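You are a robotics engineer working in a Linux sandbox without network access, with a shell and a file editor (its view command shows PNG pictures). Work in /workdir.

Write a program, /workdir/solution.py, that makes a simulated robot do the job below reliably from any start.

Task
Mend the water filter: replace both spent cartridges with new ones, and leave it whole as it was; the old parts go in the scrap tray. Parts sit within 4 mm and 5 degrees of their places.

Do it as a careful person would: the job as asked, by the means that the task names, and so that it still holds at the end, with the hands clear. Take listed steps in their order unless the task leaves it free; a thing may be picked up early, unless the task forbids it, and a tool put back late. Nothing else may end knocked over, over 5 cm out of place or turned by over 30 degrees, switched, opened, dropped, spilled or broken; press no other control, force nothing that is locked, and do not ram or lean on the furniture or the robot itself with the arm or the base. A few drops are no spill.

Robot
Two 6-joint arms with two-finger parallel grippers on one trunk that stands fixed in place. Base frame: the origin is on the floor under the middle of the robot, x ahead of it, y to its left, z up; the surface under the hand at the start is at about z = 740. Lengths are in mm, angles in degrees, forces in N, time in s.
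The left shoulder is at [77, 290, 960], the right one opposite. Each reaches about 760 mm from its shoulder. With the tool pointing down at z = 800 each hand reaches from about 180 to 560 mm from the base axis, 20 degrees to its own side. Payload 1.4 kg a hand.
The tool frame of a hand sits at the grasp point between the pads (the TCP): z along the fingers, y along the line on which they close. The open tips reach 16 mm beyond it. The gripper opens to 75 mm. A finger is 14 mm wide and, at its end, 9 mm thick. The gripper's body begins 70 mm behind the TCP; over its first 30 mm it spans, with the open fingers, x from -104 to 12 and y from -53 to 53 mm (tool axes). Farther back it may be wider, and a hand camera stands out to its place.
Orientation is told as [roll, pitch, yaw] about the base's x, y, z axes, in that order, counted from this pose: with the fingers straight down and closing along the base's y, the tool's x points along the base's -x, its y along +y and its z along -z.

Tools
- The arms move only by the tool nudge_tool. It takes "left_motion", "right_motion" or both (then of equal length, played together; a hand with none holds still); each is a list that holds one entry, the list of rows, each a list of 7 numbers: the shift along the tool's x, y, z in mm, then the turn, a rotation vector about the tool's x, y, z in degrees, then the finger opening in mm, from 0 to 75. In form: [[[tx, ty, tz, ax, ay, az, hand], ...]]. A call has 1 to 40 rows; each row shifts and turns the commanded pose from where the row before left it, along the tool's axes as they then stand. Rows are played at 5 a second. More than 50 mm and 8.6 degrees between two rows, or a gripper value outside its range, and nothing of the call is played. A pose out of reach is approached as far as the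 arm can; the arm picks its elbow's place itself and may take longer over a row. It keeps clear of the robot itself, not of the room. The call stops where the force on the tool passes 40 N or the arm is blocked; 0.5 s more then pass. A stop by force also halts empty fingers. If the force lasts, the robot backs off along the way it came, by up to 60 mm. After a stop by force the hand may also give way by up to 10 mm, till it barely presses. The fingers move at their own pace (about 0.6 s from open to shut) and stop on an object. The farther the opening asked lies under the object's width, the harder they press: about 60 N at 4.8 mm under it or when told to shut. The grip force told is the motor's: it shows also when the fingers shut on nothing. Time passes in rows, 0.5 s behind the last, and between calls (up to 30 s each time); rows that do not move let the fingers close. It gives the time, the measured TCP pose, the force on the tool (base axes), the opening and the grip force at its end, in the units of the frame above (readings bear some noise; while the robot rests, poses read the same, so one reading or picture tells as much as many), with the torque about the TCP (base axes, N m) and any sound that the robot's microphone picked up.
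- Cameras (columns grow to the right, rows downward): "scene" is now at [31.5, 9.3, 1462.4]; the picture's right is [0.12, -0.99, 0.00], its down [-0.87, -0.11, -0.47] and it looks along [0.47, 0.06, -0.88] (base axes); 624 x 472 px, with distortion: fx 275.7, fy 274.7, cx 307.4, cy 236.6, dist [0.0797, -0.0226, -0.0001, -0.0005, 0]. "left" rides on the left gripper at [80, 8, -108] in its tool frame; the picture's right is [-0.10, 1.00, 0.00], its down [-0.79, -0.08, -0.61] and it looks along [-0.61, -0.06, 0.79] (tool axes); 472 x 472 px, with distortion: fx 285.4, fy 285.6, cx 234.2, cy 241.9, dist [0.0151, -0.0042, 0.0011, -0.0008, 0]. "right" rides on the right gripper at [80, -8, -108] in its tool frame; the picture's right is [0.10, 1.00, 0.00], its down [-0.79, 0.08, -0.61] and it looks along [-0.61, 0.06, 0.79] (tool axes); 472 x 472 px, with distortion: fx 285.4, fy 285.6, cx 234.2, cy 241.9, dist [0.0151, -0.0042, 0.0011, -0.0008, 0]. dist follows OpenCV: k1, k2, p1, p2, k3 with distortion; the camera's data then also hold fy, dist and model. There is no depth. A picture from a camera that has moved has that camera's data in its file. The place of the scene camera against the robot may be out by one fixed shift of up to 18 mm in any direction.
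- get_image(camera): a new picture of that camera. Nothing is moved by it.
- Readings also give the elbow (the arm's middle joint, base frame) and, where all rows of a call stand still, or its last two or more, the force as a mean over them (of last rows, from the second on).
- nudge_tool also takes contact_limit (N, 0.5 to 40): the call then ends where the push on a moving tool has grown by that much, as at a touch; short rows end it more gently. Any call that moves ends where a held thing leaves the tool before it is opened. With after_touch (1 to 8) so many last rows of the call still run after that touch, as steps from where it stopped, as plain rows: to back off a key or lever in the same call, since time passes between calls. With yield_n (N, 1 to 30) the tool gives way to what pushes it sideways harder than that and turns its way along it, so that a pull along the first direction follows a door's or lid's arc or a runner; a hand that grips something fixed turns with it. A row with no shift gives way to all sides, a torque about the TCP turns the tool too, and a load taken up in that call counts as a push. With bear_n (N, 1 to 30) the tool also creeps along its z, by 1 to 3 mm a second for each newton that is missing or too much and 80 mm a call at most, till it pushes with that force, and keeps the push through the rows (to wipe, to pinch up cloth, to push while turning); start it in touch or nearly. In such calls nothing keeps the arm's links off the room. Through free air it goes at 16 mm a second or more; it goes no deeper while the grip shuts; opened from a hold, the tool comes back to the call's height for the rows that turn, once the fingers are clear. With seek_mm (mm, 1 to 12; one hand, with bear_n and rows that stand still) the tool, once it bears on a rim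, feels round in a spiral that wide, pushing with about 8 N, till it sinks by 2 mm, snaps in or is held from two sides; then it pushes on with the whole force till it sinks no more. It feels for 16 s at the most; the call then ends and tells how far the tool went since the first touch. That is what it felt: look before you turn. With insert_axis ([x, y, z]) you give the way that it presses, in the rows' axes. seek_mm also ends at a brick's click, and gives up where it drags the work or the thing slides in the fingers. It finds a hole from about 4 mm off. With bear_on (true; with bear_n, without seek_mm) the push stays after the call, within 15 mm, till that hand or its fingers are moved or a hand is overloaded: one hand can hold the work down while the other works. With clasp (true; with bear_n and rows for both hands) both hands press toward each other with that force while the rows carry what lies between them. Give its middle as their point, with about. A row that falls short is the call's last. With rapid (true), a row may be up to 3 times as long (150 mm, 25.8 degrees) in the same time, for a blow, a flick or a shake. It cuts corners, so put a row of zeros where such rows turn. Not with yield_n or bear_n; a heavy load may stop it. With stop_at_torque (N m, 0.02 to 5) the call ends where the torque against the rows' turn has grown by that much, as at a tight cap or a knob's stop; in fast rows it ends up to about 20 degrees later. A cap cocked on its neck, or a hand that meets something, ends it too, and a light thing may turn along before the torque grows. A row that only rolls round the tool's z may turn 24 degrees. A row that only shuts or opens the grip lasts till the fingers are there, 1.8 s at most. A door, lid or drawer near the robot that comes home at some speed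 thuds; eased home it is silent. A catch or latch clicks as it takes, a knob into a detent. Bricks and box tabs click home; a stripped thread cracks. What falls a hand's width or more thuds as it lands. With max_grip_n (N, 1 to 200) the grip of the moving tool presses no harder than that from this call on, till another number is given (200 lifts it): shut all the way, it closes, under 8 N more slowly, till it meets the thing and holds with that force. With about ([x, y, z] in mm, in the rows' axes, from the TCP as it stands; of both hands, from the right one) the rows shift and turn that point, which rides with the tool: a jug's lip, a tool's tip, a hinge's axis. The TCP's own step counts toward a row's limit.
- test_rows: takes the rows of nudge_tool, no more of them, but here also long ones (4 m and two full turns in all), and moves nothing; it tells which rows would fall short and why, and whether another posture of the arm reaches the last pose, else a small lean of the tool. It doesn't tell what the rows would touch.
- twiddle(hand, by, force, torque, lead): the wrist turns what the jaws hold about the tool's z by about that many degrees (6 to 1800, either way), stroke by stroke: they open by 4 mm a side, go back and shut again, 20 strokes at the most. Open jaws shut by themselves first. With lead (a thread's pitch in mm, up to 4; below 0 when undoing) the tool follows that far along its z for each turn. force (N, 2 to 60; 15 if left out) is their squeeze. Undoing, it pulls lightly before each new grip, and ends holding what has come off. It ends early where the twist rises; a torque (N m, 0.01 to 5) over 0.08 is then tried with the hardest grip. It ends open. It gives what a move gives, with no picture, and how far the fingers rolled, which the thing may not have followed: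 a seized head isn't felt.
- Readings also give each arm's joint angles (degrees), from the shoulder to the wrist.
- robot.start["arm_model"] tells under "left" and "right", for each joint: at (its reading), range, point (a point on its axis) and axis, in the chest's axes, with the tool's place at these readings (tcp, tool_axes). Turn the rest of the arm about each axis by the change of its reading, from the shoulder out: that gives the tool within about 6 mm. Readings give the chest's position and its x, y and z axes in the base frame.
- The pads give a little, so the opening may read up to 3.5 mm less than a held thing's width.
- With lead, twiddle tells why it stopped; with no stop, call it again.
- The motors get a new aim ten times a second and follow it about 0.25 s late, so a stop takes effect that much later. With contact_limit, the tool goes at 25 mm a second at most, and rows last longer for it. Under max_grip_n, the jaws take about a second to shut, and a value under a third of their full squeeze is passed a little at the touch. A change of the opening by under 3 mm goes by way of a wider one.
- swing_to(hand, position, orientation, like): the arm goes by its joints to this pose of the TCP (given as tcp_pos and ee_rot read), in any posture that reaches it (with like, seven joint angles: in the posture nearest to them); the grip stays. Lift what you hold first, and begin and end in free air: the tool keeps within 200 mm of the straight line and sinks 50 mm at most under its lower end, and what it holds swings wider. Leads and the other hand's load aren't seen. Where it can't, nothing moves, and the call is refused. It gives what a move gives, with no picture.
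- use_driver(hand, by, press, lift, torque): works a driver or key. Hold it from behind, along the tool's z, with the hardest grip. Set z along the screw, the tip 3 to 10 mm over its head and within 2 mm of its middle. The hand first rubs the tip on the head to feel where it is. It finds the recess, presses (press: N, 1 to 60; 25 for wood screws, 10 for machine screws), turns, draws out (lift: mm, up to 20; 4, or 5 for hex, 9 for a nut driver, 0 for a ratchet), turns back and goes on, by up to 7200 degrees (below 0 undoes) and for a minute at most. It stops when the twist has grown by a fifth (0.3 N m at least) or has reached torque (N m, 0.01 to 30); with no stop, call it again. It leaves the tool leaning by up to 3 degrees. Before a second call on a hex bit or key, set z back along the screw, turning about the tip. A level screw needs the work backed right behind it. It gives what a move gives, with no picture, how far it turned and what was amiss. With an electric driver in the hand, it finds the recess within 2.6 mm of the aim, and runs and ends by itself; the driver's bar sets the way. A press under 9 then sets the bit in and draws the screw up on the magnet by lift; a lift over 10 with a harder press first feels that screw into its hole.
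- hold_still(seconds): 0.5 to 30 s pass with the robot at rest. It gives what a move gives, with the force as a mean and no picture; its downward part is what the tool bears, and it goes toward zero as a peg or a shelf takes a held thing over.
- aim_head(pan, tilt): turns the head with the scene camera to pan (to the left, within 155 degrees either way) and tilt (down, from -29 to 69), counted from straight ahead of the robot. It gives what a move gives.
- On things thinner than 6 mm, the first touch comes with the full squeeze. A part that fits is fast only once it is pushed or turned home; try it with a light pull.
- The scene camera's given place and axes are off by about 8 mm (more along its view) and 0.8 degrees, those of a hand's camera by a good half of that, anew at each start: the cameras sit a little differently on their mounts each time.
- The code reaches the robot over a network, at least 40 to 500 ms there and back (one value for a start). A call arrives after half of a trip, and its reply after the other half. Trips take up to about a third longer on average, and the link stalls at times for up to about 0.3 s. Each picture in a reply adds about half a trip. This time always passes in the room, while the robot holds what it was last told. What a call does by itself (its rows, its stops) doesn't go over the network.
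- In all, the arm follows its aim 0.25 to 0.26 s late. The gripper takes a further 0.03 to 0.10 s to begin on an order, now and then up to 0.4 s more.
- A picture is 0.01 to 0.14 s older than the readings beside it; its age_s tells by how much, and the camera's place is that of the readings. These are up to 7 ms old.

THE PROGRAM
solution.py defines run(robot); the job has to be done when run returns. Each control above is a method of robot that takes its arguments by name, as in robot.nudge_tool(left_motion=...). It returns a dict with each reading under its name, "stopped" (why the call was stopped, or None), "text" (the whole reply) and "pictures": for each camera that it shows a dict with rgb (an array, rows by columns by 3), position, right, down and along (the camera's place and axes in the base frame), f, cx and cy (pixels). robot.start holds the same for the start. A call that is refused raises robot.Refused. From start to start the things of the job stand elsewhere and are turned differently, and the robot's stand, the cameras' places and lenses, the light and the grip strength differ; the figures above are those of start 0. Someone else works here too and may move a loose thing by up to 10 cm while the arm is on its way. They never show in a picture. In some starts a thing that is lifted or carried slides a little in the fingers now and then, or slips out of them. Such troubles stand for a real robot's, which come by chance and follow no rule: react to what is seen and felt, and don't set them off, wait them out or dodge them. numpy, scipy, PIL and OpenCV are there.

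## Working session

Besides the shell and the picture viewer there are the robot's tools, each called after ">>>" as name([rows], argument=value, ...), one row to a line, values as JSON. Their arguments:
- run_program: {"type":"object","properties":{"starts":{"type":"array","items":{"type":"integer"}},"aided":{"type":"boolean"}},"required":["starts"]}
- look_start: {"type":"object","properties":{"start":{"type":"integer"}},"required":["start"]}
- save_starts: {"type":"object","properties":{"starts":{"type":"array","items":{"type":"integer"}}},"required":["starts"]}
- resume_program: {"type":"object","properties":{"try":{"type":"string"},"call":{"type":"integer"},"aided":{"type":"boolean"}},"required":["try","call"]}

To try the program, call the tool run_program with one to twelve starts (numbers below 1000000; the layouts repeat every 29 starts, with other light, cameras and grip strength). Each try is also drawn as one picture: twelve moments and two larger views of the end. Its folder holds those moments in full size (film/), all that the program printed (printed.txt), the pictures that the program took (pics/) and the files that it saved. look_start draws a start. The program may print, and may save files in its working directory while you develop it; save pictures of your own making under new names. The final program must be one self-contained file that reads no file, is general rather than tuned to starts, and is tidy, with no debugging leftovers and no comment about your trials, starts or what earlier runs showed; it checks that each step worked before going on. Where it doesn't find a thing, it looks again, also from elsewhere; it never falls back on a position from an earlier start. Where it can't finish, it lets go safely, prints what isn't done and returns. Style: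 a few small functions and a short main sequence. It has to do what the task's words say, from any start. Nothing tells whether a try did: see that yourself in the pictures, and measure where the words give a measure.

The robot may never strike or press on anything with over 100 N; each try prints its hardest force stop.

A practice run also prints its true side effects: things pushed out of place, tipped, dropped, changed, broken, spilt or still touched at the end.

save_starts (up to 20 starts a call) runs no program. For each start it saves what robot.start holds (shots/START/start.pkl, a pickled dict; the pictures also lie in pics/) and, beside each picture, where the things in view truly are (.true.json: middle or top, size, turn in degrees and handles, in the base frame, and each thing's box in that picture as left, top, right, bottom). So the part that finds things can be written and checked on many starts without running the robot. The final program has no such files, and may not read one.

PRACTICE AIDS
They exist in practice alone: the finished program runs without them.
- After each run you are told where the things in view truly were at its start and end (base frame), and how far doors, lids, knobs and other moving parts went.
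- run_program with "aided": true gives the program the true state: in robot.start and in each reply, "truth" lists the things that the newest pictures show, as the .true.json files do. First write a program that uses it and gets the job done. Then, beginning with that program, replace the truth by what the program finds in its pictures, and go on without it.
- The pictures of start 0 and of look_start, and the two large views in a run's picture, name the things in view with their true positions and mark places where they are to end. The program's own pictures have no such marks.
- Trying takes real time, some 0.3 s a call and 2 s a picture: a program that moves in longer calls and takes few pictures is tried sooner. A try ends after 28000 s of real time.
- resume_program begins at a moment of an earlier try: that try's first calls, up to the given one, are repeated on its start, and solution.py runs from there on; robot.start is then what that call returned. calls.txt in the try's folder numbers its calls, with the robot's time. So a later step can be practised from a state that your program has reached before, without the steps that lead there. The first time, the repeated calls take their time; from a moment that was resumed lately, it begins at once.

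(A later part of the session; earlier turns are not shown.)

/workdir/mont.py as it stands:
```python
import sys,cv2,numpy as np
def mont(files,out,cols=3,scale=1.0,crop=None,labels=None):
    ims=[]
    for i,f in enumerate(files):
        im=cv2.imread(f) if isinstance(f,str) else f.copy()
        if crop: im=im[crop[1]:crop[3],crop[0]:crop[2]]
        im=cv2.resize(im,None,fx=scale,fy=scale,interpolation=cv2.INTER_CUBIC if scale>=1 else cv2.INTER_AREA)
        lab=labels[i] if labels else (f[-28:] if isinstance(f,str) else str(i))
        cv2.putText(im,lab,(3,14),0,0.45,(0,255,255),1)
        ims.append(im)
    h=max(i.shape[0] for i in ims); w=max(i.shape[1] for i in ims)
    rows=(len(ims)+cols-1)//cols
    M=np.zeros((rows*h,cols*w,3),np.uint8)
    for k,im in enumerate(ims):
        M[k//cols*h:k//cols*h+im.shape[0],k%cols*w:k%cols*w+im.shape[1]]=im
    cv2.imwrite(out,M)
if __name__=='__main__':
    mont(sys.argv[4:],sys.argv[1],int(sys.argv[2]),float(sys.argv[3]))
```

>>> run_program(starts=[314,315,316,317,318])

```text
start 314: the program ran to its end; ended at 514 s after 267 calls; force stops 0; side effects: none; picture: runs/060_start314/film.png
truly, at the start (base frame, mm): water filter middle [396.0, -24.0, 828.0], turned -81.0 degrees; filter hood middle [397.0, -2.0, 839.0], turned -81.0 degrees; fresh cartridge middle [512.0, 190.0, 794.0], turned 24.0 degrees; fresh cartridge middle [400.0, 155.0, 794.0], turned 110.0 degrees; spent cartridge middle [391.0, 34.0, 825.0], turned -81.0 degrees; spent cartridge middle [403.0, -39.0, 825.0], turned -81.0 degrees; filter scrap top [435.0, -240.0, 744.0], turned -90.0 degrees; cartridge holder middle [470.0, 200.0, 751.0], turned -90.0 degrees; scrap tray middle [435.0, -240.0, 755.0],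 turned -90.0 degrees; filter leaflet middle [663.0, -34.0, 873.0], turned -88.0 degrees
truly, at the end (base frame, mm): water filter middle [396.0, -24.0, 828.0], turned -81.0 degrees; filter hood middle [397.0, -1.0, 839.0], turned -81.0 degrees; fresh cartridge middle [402.0, -39.0, 825.0], turned -12.0 degrees; fresh cartridge middle [391.0, 34.0, 825.0], turned 103.0 degrees; spent cartridge middle [484.0, -226.0, 766.0], turned -179.0 degrees; spent cartridge middle [377.0, -226.0, 766.0], turned 180.0 degrees; filter scrap top [435.0, -238.0, 744.0], turned -90.0 degrees; scrap tray middle [435.0, -238.0, 755.0], turned -90.0 degrees; cartridge holder middle [470.0, 200.0, 751.0], turned -90.0 degrees

start 315: the program ran to its end; ended at 575 s after 243 calls; force stops 0; side effects: none; picture: runs/060_start315/film.png
truly, at the start (base frame, mm): water filter middle [347.0, 6.0, 828.0], turned -92.0 degrees; filter hood middle [353.0, 28.0, 839.0], turned -92.0 degrees; fresh cartridge middle [314.0, 287.0, 794.0], turned -128.0 degrees; fresh cartridge middle [451.0, -54.0, 794.0], turned -50.0 degrees; spent cartridge middle [354.0, 65.0, 825.0], turned -92.0 degrees; spent cartridge middle [351.0, -9.0, 825.0], turned -92.0 degrees; filter scrap top [385.0, -190.0, 744.0], turned -90.0 degrees; scrap tray middle [385.0, -190.0, 755.0], turned -90.0 degrees; cartridge holder middle [420.0, 250.0, 751.0], turned -90.0 degrees; filter leaflet middle [613.0, 72.0, 873.0], turned -93.0 degrees
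truly, at the end (base frame, mm): water filter middle [347.0, 6.0, 828.0], turned -92.0 degrees; filter hood middle [353.0, 27.0, 839.0], turned -92.0 degrees; fresh cartridge middle [351.0, -10.0, 825.0], turned 81.0 degrees; fresh cartridge middle [353.0, 64.0, 825.0], turned -21.0 degrees; spent cartridge middle [343.0, -182.0, 766.0], turned -179.0 degrees; spent cartridge middle [431.0, -178.0, 766.0], turned 178.0 degrees; filter scrap top [385.0, -190.0, 744.0], turned -90.0 degrees; cartridge holder middle [420.0, 250.0, 751.0], turned -90.0 degrees; scrap tray middle [385.0, -190.0, 755.0], turned -90.0 degrees

start 316: the program ran to its end; ended at 466 s after 235 calls; force stops 0; side effects: none; picture: runs/060_start316/film.png
truly, at the start (base frame, mm): water filter middle [400.0, 67.0, 828.0], turned -77.0 degrees; filter hood middle [400.0, 89.0, 839.0], turned -77.0 degrees; fresh cartridge middle [364.0, 349.0, 794.0], turned -55.0 degrees; fresh cartridge middle [587.0, 353.0, 794.0], turned 111.0 degrees; spent cartridge middle [392.0, 125.0, 825.0], turned -77.0 degrees; spent cartridge middle [409.0, 53.0, 825.0], turned -77.0 degrees; filter scrap top [385.0, -140.0, 744.0], turned -90.0 degrees; cartridge holder middle [420.0, 300.0, 751.0], turned -90.0 degrees; scrap tray middle [385.0, -140.0, 755.0], turned -90.0 degrees; filter leaflet middle [606.0, 97.0, 873.0], turned -90.0 degrees
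truly, at the end (base frame, mm): water filter middle [400.0, 67.0, 828.0], turned -77.0 degrees; filter hood middle [399.0, 87.0, 839.0], turned -77.0 degrees; fresh cartridge middle [408.0, 53.0, 825.0], turned -72.0 degrees; fresh cartridge middle [392.0, 124.0, 825.0], turned 94.0 degrees; spent cartridge middle [327.0, -148.0, 766.0], turned 180.0 degrees; spent cartridge middle [436.0, -127.0, 766.0], turned 0.0 degrees; filter scrap top [384.0, -140.0, 744.0], turned -90.0 degrees; cartridge holder middle [420.0, 300.0, 751.0], turned -90.0 degrees; scrap tray middle [384.0, -140.0, 755.0], turned -90.0 degrees
truly, parts that move: door lever turns from 0 (shut) to 40 (open) degrees: -0 at the start, -0 to -0 on the way, -0 at the end

start 317: the program ran to its end; ended at 501 s after 232 calls; force stops 0; side effects: none; picture: runs/060_start317/film.png
truly, at the start (base frame, mm): water filter middle [343.0, 10.0, 828.0], turned -85.0 degrees; filter hood middle [346.0, 32.0, 839.0], turned -85.0 degrees; fresh cartridge middle [421.0, 323.0, 794.0], turned -72.0 degrees; fresh cartridge middle [277.0, 188.0, 794.0], turned 138.0 degrees; spent cartridge middle [342.0, 69.0, 825.0], turned -85.0 degrees; spent cartridge middle [349.0, -5.0, 825.0], turned -85.0 degrees; filter scrap top [335.0, -190.0, 744.0], turned -90.0 degrees; cartridge holder middle [370.0, 250.0, 751.0], turned -90.0 degrees; scrap tray middle [335.0, -190.0, 755.0], turned -90.0 degrees; filter leaflet middle [564.0, 67.0, 873.0], turned -90.0 degrees
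truly, at the end (base frame, mm): water filter middle [343.0, 10.0, 828.0], turned -85.0 degrees; filter hood middle [347.0, 31.0, 839.0], turned -85.0 degrees; fresh cartridge middle [348.0, -5.0, 825.0], turned -155.0 degrees; fresh cartridge middle [341.0, 68.0, 825.0], turned 113.0 degrees; spent cartridge middle [331.0, -182.0, 766.0], turned -178.0 degrees; spent cartridge middle [389.0, -178.0, 766.0], turned 0.0 degrees; filter scrap top [335.0, -190.0, 744.0], turned -90.0 degrees; cartridge holder middle [370.0, 250.0, 751.0], turned -90.0 degrees; scrap tray middle [335.0, -190.0, 755.0], turned -90.0 degrees
truly, parts that move: door lever turns from 0 (shut) to 40 (open) degrees: -0 at the start, -0 to -0 on the way, -0 at the end

start 318: the program ran to its end; ended at 541 s after 252 calls; force stops 0; side effects: none; picture: runs/060_start318/film.png
truly, at the start (base frame, mm): water filter middle [406.0, -71.0, 828.0], turned -82.0 degrees; filter hood middle [407.0, -49.0, 839.0], turned -82.0 degrees; fresh cartridge middle [363.0, 177.0, 794.0], turned 28.0 degrees; fresh cartridge middle [562.0, 193.0, 794.0], turned 165.0 degrees; spent cartridge middle [403.0, -12.0, 825.0], turned -82.0 degrees; spent cartridge middle [412.0, -86.0, 825.0], turned -82.0 degrees; filter scrap top [435.0, -290.0, 744.0], turned -90.0 degrees; scrap tray middle [435.0, -290.0, 755.0], turned -90.0 degrees; filter leaflet middle [653.0, -69.0, 873.0], turned -93.0 degrees; cartridge holder middle [470.0, 150.0, 751.0], turned -90.0 degrees
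truly, at the end (base frame, mm): water filter middle [406.0, -71.0, 828.0], turned -82.0 degrees; filter hood middle [408.0, -48.0, 839.0], turned -83.0 degrees; fresh cartridge middle [402.0, -12.0, 825.0], turned 35.0 degrees; fresh cartridge middle [412.0, -86.0, 825.0], turned 113.0 degrees; spent cartridge middle [489.0, -288.0, 766.0], turned 179.0 degrees; spent cartridge middle [386.0, -278.0, 766.0], turned 0.0 degrees; filter scrap top [435.0, -290.0, 744.0], turned -90.0 degrees; scrap tray middle [435.0, -290.0, 755.0], turned -90.0 degrees
truly, parts that move: door lever turns from 0 (shut) to 40 (open) degrees: -0 at the start, -0 to -0 on the way, -0 at the end
```

```bash
cd /workdir; cmp solution.py old/solution_058.py && cmp solution.py runs/060_start318/solution.py && echo "solution.py is the tested file"; for d in runs/060_*; do echo -n "${d##*start}: printed $(wc -c < $d/printed.txt), recoveries at "; grep hold_still $d/calls.txt | awk 'NR%2==1{printf "%s(%ss) ",$1,$2}'; echo "of $(wc -l < $d/calls.txt)"; done
python3 - <<'E'
import glob,os
from mont import mont
ev=[('058_start311',198),('058_start311',221),('058_start320',242),('058_start323',86),('059_start301',174),('059_start301',187),('059_start306',114)]
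F=[];Lb=[]
for r,c in ev:
    P=sorted(glob.glob(f'runs/{r}/pics/*.png'));n=lambda p:int(os.path.basename(p)[:3])
    a=[p for p in P if n(p)<c][-2:];b=[p for p in P if n(p)>c][:2]
    print(r,c,[l.split()[0]+l.split()[-1][:5] for l in open(f'runs/{r}/calls.txt').read().splitlines()[c-6:c+7]])
    for p in a+b: F.append(p);Lb.append(r[-3:]+' @%d '%c+os.path.basename(p)[:-4])
mont(F[:16],'v/ev1.png',4,0.62,labels=Lb[:16]);mont(F[16:],'v/ev2.png',4,0.62,labels=Lb[16:])
E
```

```text
solution.py is the tested file
314: printed 0, recoveries at 263(508.1s) of 267
315: printed 0, recoveries at 238(560.1s) of 243
316: printed 0, recoveries at 230(453.8s) of 235
317: printed 0, recoveries at 227(486.1s) of 232
318: printed 0, recoveries at 247(528.2s) of 252
058_start311 198 ['193get_i', '194nudge', '195nudge', '196nudge', '197nudge', '198hold_', '199swing', '200nudge', '201nudge', '202hold_', '203swing', '204nudge', '205get_i']
058_start311 221 ['216nudge', '217nudge', '218nudge', '219nudge', '220nudge', '221hold_', '222swing', '223nudge', '224nudge', '225hold_', '226swing', '227nudge', '228get_i']
058_start320 242 ['237nudge', '238nudge', '239nudge', '240nudge', '241nudge', '242hold_', '243swing', '244hold_', '245swing', '246nudge', '247nudge', '248nudge', '249nudge']
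058_start323 86 ['81nudge', '82nudge', '83nudge', '84nudge', '85get_i', '86hold_', '87swing', '88hold_', '89swing', '90nudge', '91nudge', '92nudge', '93get_i']
059_start301 174 ['169nudge', '170nudge', '171nudge', '172nudge', '173nudge', '174hold_', '175swing', '176nudge', '177nudge', '178nudge', '179hold_', '180swing', '181nudge']
059_start301 187 ['182get_i', '183nudge', '184nudge', '185nudge', '186get_i', '187hold_', '188swing', '189hold_', '190swing', '191nudge', '192nudge', '193nudge', '194get_i']
059_start306 114 ['109nudge', '110nudge', '111get_i', '112nudge', '113nudge', '114hold_', '115swing', '116hold_', '117swing', '118nudge', '119get_i', '120nudge', '121nudge']
```

View /workdir/v/ev1.png

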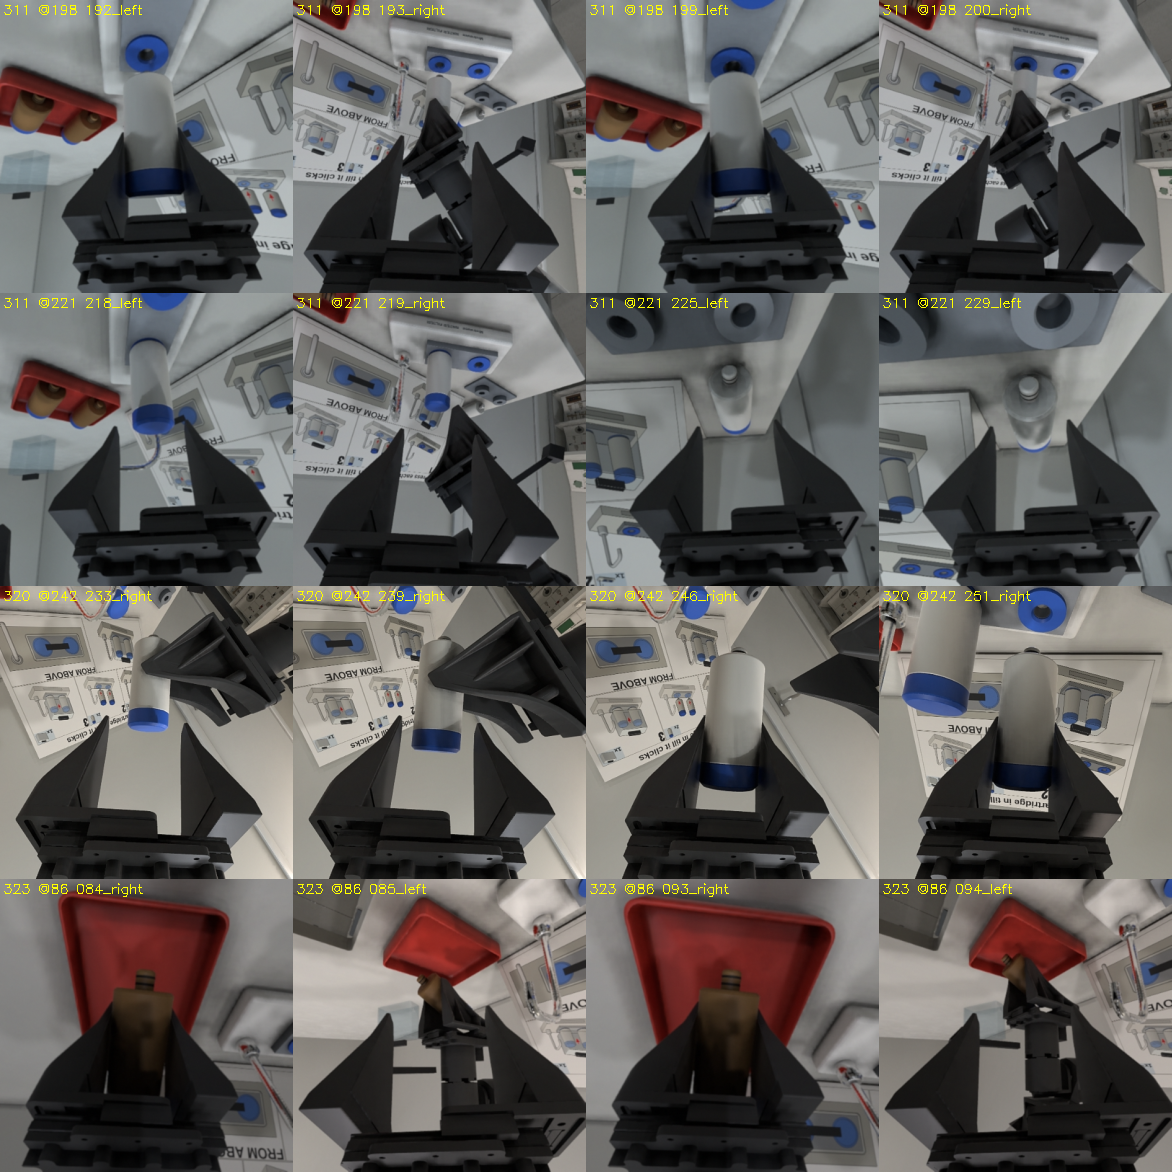

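View /workdir/v/ev2.png

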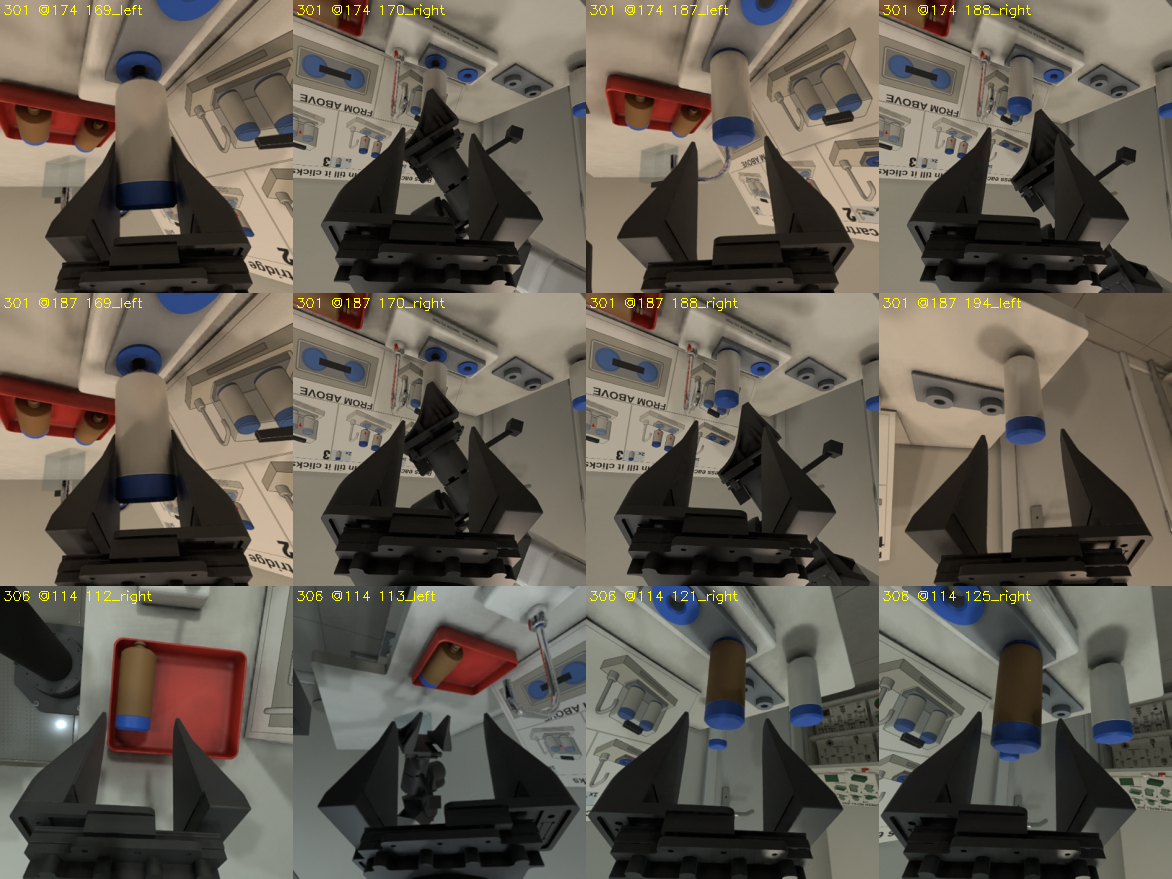

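```bash
cd /workdir; cmp solution.py old/solution_058.py && echo same; wc -l solution.py; ls runs | tail -40; ls runs/058_start311; ls runs/058_start311/pics | head -30; head -30 runs/058_start311/calls.txt
```

```text
same
1747 solution.py
052_start262
052_start265
052_start269
052_start273
052_start283
052_start294
053_start262
054_start262
055_start262
056_start262
057_start209
058_start307
058_start308
058_start309
058_start310
058_start311
058_start312
058_start313
058_start319
058_start320
058_start321
058_start322
058_start323
059_start295
059_start296
059_start297
059_start298
059_start299
059_start300
059_start301
059_start302
059_start303
059_start304
059_start305
059_start306
060_start314
060_start315
060_start316
060_start317
060_start318
calls.txt
film
film.png
pics
printed.txt
solution.py
000_left.json
000_left.png
000_right.json
000_right.png
000_scene.json
000_scene.png
001_left.json
001_left.png
002_right.json
002_right.png
006_scene.json
006_scene.png
009_left.json
009_left.png
012_left.json
012_left.png
017_right.json
017_right.png
020_right.json
020_right.png
023_right.json
023_right.png
028_right.json
028_right.png
035_right.json
035_right.png
052_right.json
052_right.png
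058_right.json
058_right.png
1 0.6 s get_image
2 2.5 s get_image
3 6.1 s nudge_tool
4 11.0 s nudge_tool
5 11.4 s get_image
6 23.3 s nudge_tool
7 23.7 s get_image
8 30.1 s nudge_tool
9 30.5 s get_image
10 37.6 s nudge_tool
11 42.9 s nudge_tool
12 43.3 s get_image
13 49.5 s nudge_tool
14 49.9 s get_image
15 55.4 s nudge_tool
16 55.8 s get_image
17 60.0 s nudge_tool
18 65.1 s nudge_tool
19 66.9 s nudge_tool
20 67.3 s get_image
21 70.1 s nudge_tool
22 71.9 s nudge_tool
23 73.6 s nudge_tool
24 75.3 s nudge_tool
25 77.1 s nudge_tool
26 77.5 s get_image
27 80.5 s nudge_tool
28 82.3 s nudge_tool
29 84.0 s nudge_tool
30 85.7 s nudge_tool
```

```bash
cd /workdir; grep -n "^def \|^class " solution.py; grep -n "hold_still\|swing_to" solution.py
```

```text
29:class Trouble(Exception):
35:def turn(x=0.0, y=0.0, z=0.0):
42:def shift(x=0.0, y=0.0, z=0.0):
48:def from_six(six):
52:def to_six(pose):
57:def apply(pose, points):
61:def backed(poses, *distances):
66:def bearing(vector):
70:def lean(pose):
75:def between(start, end, step=35.0, angle=6.0):
90:def tool_at(point, heading, tilt):
95:def shoulder(side):
99:def chain(side, q):
112:def angles(side, poses):
130:def levers(side, q, point):
136:def read_tool(reply, side):
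149:def lathe(*rings, x=0.0, count=40):
155:def slab(length, width, bottom, top, radius, taper=0.0):
162:def box(xs, ys, zs):
166:def rod(start, end, radius):
171:def jaws(parts, opening):
176:def cartridge(colour):
187:def leaflet():
234:def kind_of(name):
238:def middle_of(name):
242:def foot_of(name):
246:def extents(solids, directions):
252:def gap(solids, others):
257:def hand_bulk(pose, opening):
261:def arm_bulk(side, pose, opening):
280:def camera_pose(picture):
286:def colour_masks(image):
297:def contrast(change, colours):
303:class View:
348:def layered(view, pose, looks, others, hidden):
362:def unclear(pose, corners, colour, spots):
369:def outline(view, pose, layers):
393:def edges(view, pixels, normals, colours, reach):
408:def fit(view, guess, looks, others, doubt, reach):
440:class Map:
606:def quality(found, looks):
612:def even_quality(found):
617:def onto_ray(pose, point, origin, ray):
623:def promise(view, pose, layers, depth):
633:def telling(view, pose, looks, others, hidden):
639:def in_view(view, pose, looks, others):
645:class Sight:
854:class Room:
936:def crowding(room):
941:def joint_steps(start, end, step):
955:class Arm:
1100:def hood_grips():
1109:def cartridge_grips():
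1123:def grips(name):
1128:def opening_for(width, play=19):
1132:def rakes(grip):
1138:def approach(place, spins, grip):
1145:def second_grips(name, held, costs):
1154:def offers(side):
1162:def shoves(place):
1174:def drags(place):
1183:def draws(place):
1191:def delivery(room, grip, width, goals):
1199:class Job:
1534:def survey(job):
1552:def free_spots(job, name):
1565:def hood_spots(job):
1577:def tray_spots(job, name):
1597:def offset(job, name, seat):
1604:def mount(job, name, seats):
1612:def put_back(job, name):
1617:def park_hood(job):
1623:def take_off_hood(job):
1630:def scrap(job, name):
1642:def press_home(job, arm, aim):
1650:def lower_home(job, arm, aim):
1655:def seat(job, name, seats, goals, stages, lower):
1671:def next_fresh(job):
1679:def install(job):
1688:def put_on_hood(job):
1702:def persist(job, step, *names):
1715:def let_go(job):
1725:def check_tray(job):
1730:def run(robot):
986:        reply = self.robot.hold_still(seconds=0.5)
990:            reply = self.robot.swing_to(hand=self.side, position=position, orientation=rotation, like=joints)
```

```bash
cd /workdir; sed -n 955,1098p solution.py
```

```text
class Arm:
    """Moves a tool to true poses. Each joint's command leads its aim by what friction and load hold back."""

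    def __init__(self, robot, world, side):
        self.robot, self.map, self.side = robot, world, side
        self.command, self.opening, self.heard = read_tool(robot.start, side), 75.0, ""
        self.lead = np.array([-FRICTION, FRICTION])

    def pose(self):
        return self.map.place(self.side)

    def held(self):
        return next(iter(self.map.load(self.side)), None)

    def send(self, aims):
        """Command these joint angles one after the other."""
        poses = [self.command]
        for q in aims:
            poses += between(poses[-1], chain(self.side, q)[0], 48, 8.4)
        for k in range(0, len(poses) - 1, 40):
            part = poses[k:k + 41]
            rows = [[*to_six(inv(start) @ end).tolist(), self.opening] for start, end in zip(part, part[1:])]
            reply = self.robot.nudge_tool(**{self.side + "_motion": [rows]})
            self.map.note(reply)
            self.command, self.heard = part[-1], self.heard + reply.get("heard", "")
            if reply["stopped"] or "out of reach" in reply["text"]:
                self.command = read_tool(reply, self.side)
                raise Trouble(f"the {self.side} arm was stopped")

    def anchor(self):
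        """Aim the arm at where it stands; after a stop, the robot's own aim is not known."""
        reply = self.robot.hold_still(seconds=0.5)
        position, rotation, joints = (reply[self.side + key] for key in ("_tcp_pos", "_ee_rot", "_joint angles"))
        self.command = read_tool(reply, self.side)
        with suppress(self.robot.Refused):
            reply = self.robot.swing_to(hand=self.side, position=position, orientation=rotation, like=joints)
        self.map.note(reply)

    def bearing_up(self, q, force):
        """The command that has the tool bear this many N upward at these joint angles."""
        return q + levers(self.side, q, (0, 0, 0))[:, 2] * force / STIFFNESS

    def follow(self, goals, fine=1.0, force=0.0):
        """Pass through these joint readings and come to rest at the last; gives which way each joint went."""
        q, ways, aims = self.map.joints[self.side], np.zeros(6), []
        weight = kind_of(self.held()).weight if self.held() else 0
        for goal in goals:
            going = np.abs(goal - q) > FINE * fine
            ways, q = np.where(going, np.sign(goal - q), ways), np.where(going, goal, q)
            rest = self.bearing_up(goal, weight - force) + self.lead.mean(0)
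            aims.append(rest + ways * np.ptp(self.lead, axis=0) / 2)
        self.send(aims + aims[-1:] * 2 + [rest])
        return ways

    def sweep(self, poses, step, force=0.0):
        """Go along the straight lines from each pose to the next, bearing down with this many N."""
        way = [pose for leg in zip(poses, poses[1:]) for pose in between(*leg, step)]
        self.follow([self.map.reading(self.side, pose) for pose in way], force=force)

    def slide(self, poses, force):
        """Bear down at the first pose and go through the others, till the fingertips sink off what they bear on."""
        for start, end in zip(poses[:1] + poses, poses):
            self.sweep([start, end], 8, force)
            if self.pose()[2, 3] < end[2, 3] - 14:
                return

    def move(self, pose, step=20.0):
        """Go to a pose in a straight line."""
        self.sweep([self.pose(), pose], step)

    def settle(self, pose, within=1.5, point=(0, 0, 0)):
        """Correct until a point of the tool is that near to where the pose has it."""
        goal = self.map.reading(self.side, pose)
        for _ in range(7):
            miss = (apply(self.pose(), point) - apply(pose, point)) * (1, 1, 0.5)
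            if max(norm(miss), norm(to_six(inv(pose) @ self.pose())[3:])) < within:
                return
            ways = self.follow([goal], within)
            short = np.clip(goal - self.map.joints[self.side], -0.6, 0.6)
            self.lead += short * np.where(ways == [[-1], [1]], 0.6, 0.3) * np.abs(ways)
            self.lead = np.clip(self.lead, FRICTION * [[-3.5], [-1.5]], FRICTION * [[1.5], [3.5]])

    def load(self):
        """The solids of what the hand holds, in the tool's frame."""
        return [apply(self.map.pose(name), solid) for name in self.map.load(self.side) for solid in kind_of(name).bulk]

    def travel(self, pose):
        """Go to a pose around whatever is in the way."""
        self.follow(Room(self.map, self.side).route(pose, self.map.width[self.side], self.load()))

    def rest(self):
        if norm(self.pose()[:3, 3] - REST[self.side][:3, 3]) > 40:
            self.travel(REST[self.side])

    def back_off(self):
        """Get out from between things: upward with a load, else backward."""
        room, pose = Room(self.map, self.side), self.pose()
        ways = [] if self.held() else [pose @ shift(z=-back) for back in (30, 60, 90)]
        ways += [shift(z=up) @ pose for up in range(20, 170, 20)]
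        ways = [pose] + [way for way in ways if room.strain(way) < np.inf]
        way = max(ways, key=lambda way: min(room.gap(way, self.map.width[self.side], self.load()), 15))
        if way is not pose:
            self.move(way)

    def push(self, force, pose):
        """Press down with this many N where a held thing stands, keeping the tool turned as in this pose."""
        foot = apply(self.map.pose(self.held()), foot_of(self.held()))
        q = self.map.reading(self.side, shift(*apply(self.pose(), foot) - apply(pose, foot)) @ pose)
        with suppress(Trouble):
            self.send([self.bearing_up(q, -force) + self.lead.mean(0)] * 4)

    def press(self, aim, height, forces):
        """Lower a held thing to aim(height) and press ever harder, till it clicks or plainly stands on a rim.

        Gives how far it has stayed over aim(0).
        """
        self.heard = ""
        self.move(aim(height), 4)
        for force in forces:
            self.push(force, aim(0))
            if "snap" in self.heard or force > 5 and self.pose()[2, 3] - aim(0)[2, 3] > 11:
                break
        self.push(0, aim(0))
        return self.pose()[2, 3] - aim(0)[2, 3]

    def jaws(self, opening):
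        self.opening = float(opening)
        self.send([angles(self.side, self.command)] * 4)


# ---------------------------------------------------------------- handling
# A grip is a tool pose counted from the thing; passing is the cost of handing it on from there.
# The fingers come with some play round the thing, and may roll it aside before they close.
# A goal is a pose of the thing counted from its support; it comes down onto it from the height rise.

Grip = namedtuple("Grip", "cost pose width passing play aside", defaults=[19, 0])
Goal = namedtuple("Goal", "cost support pose rise")
SPINS = np.array([turn(z=angle) for angle in range(0, 360, 15)])
STANDING = shift(z=100.5)
THICKNESS = 43
MAKESHIFT = 8
FAR = 340
RISE, HOOD_RISE = 55, 126
```

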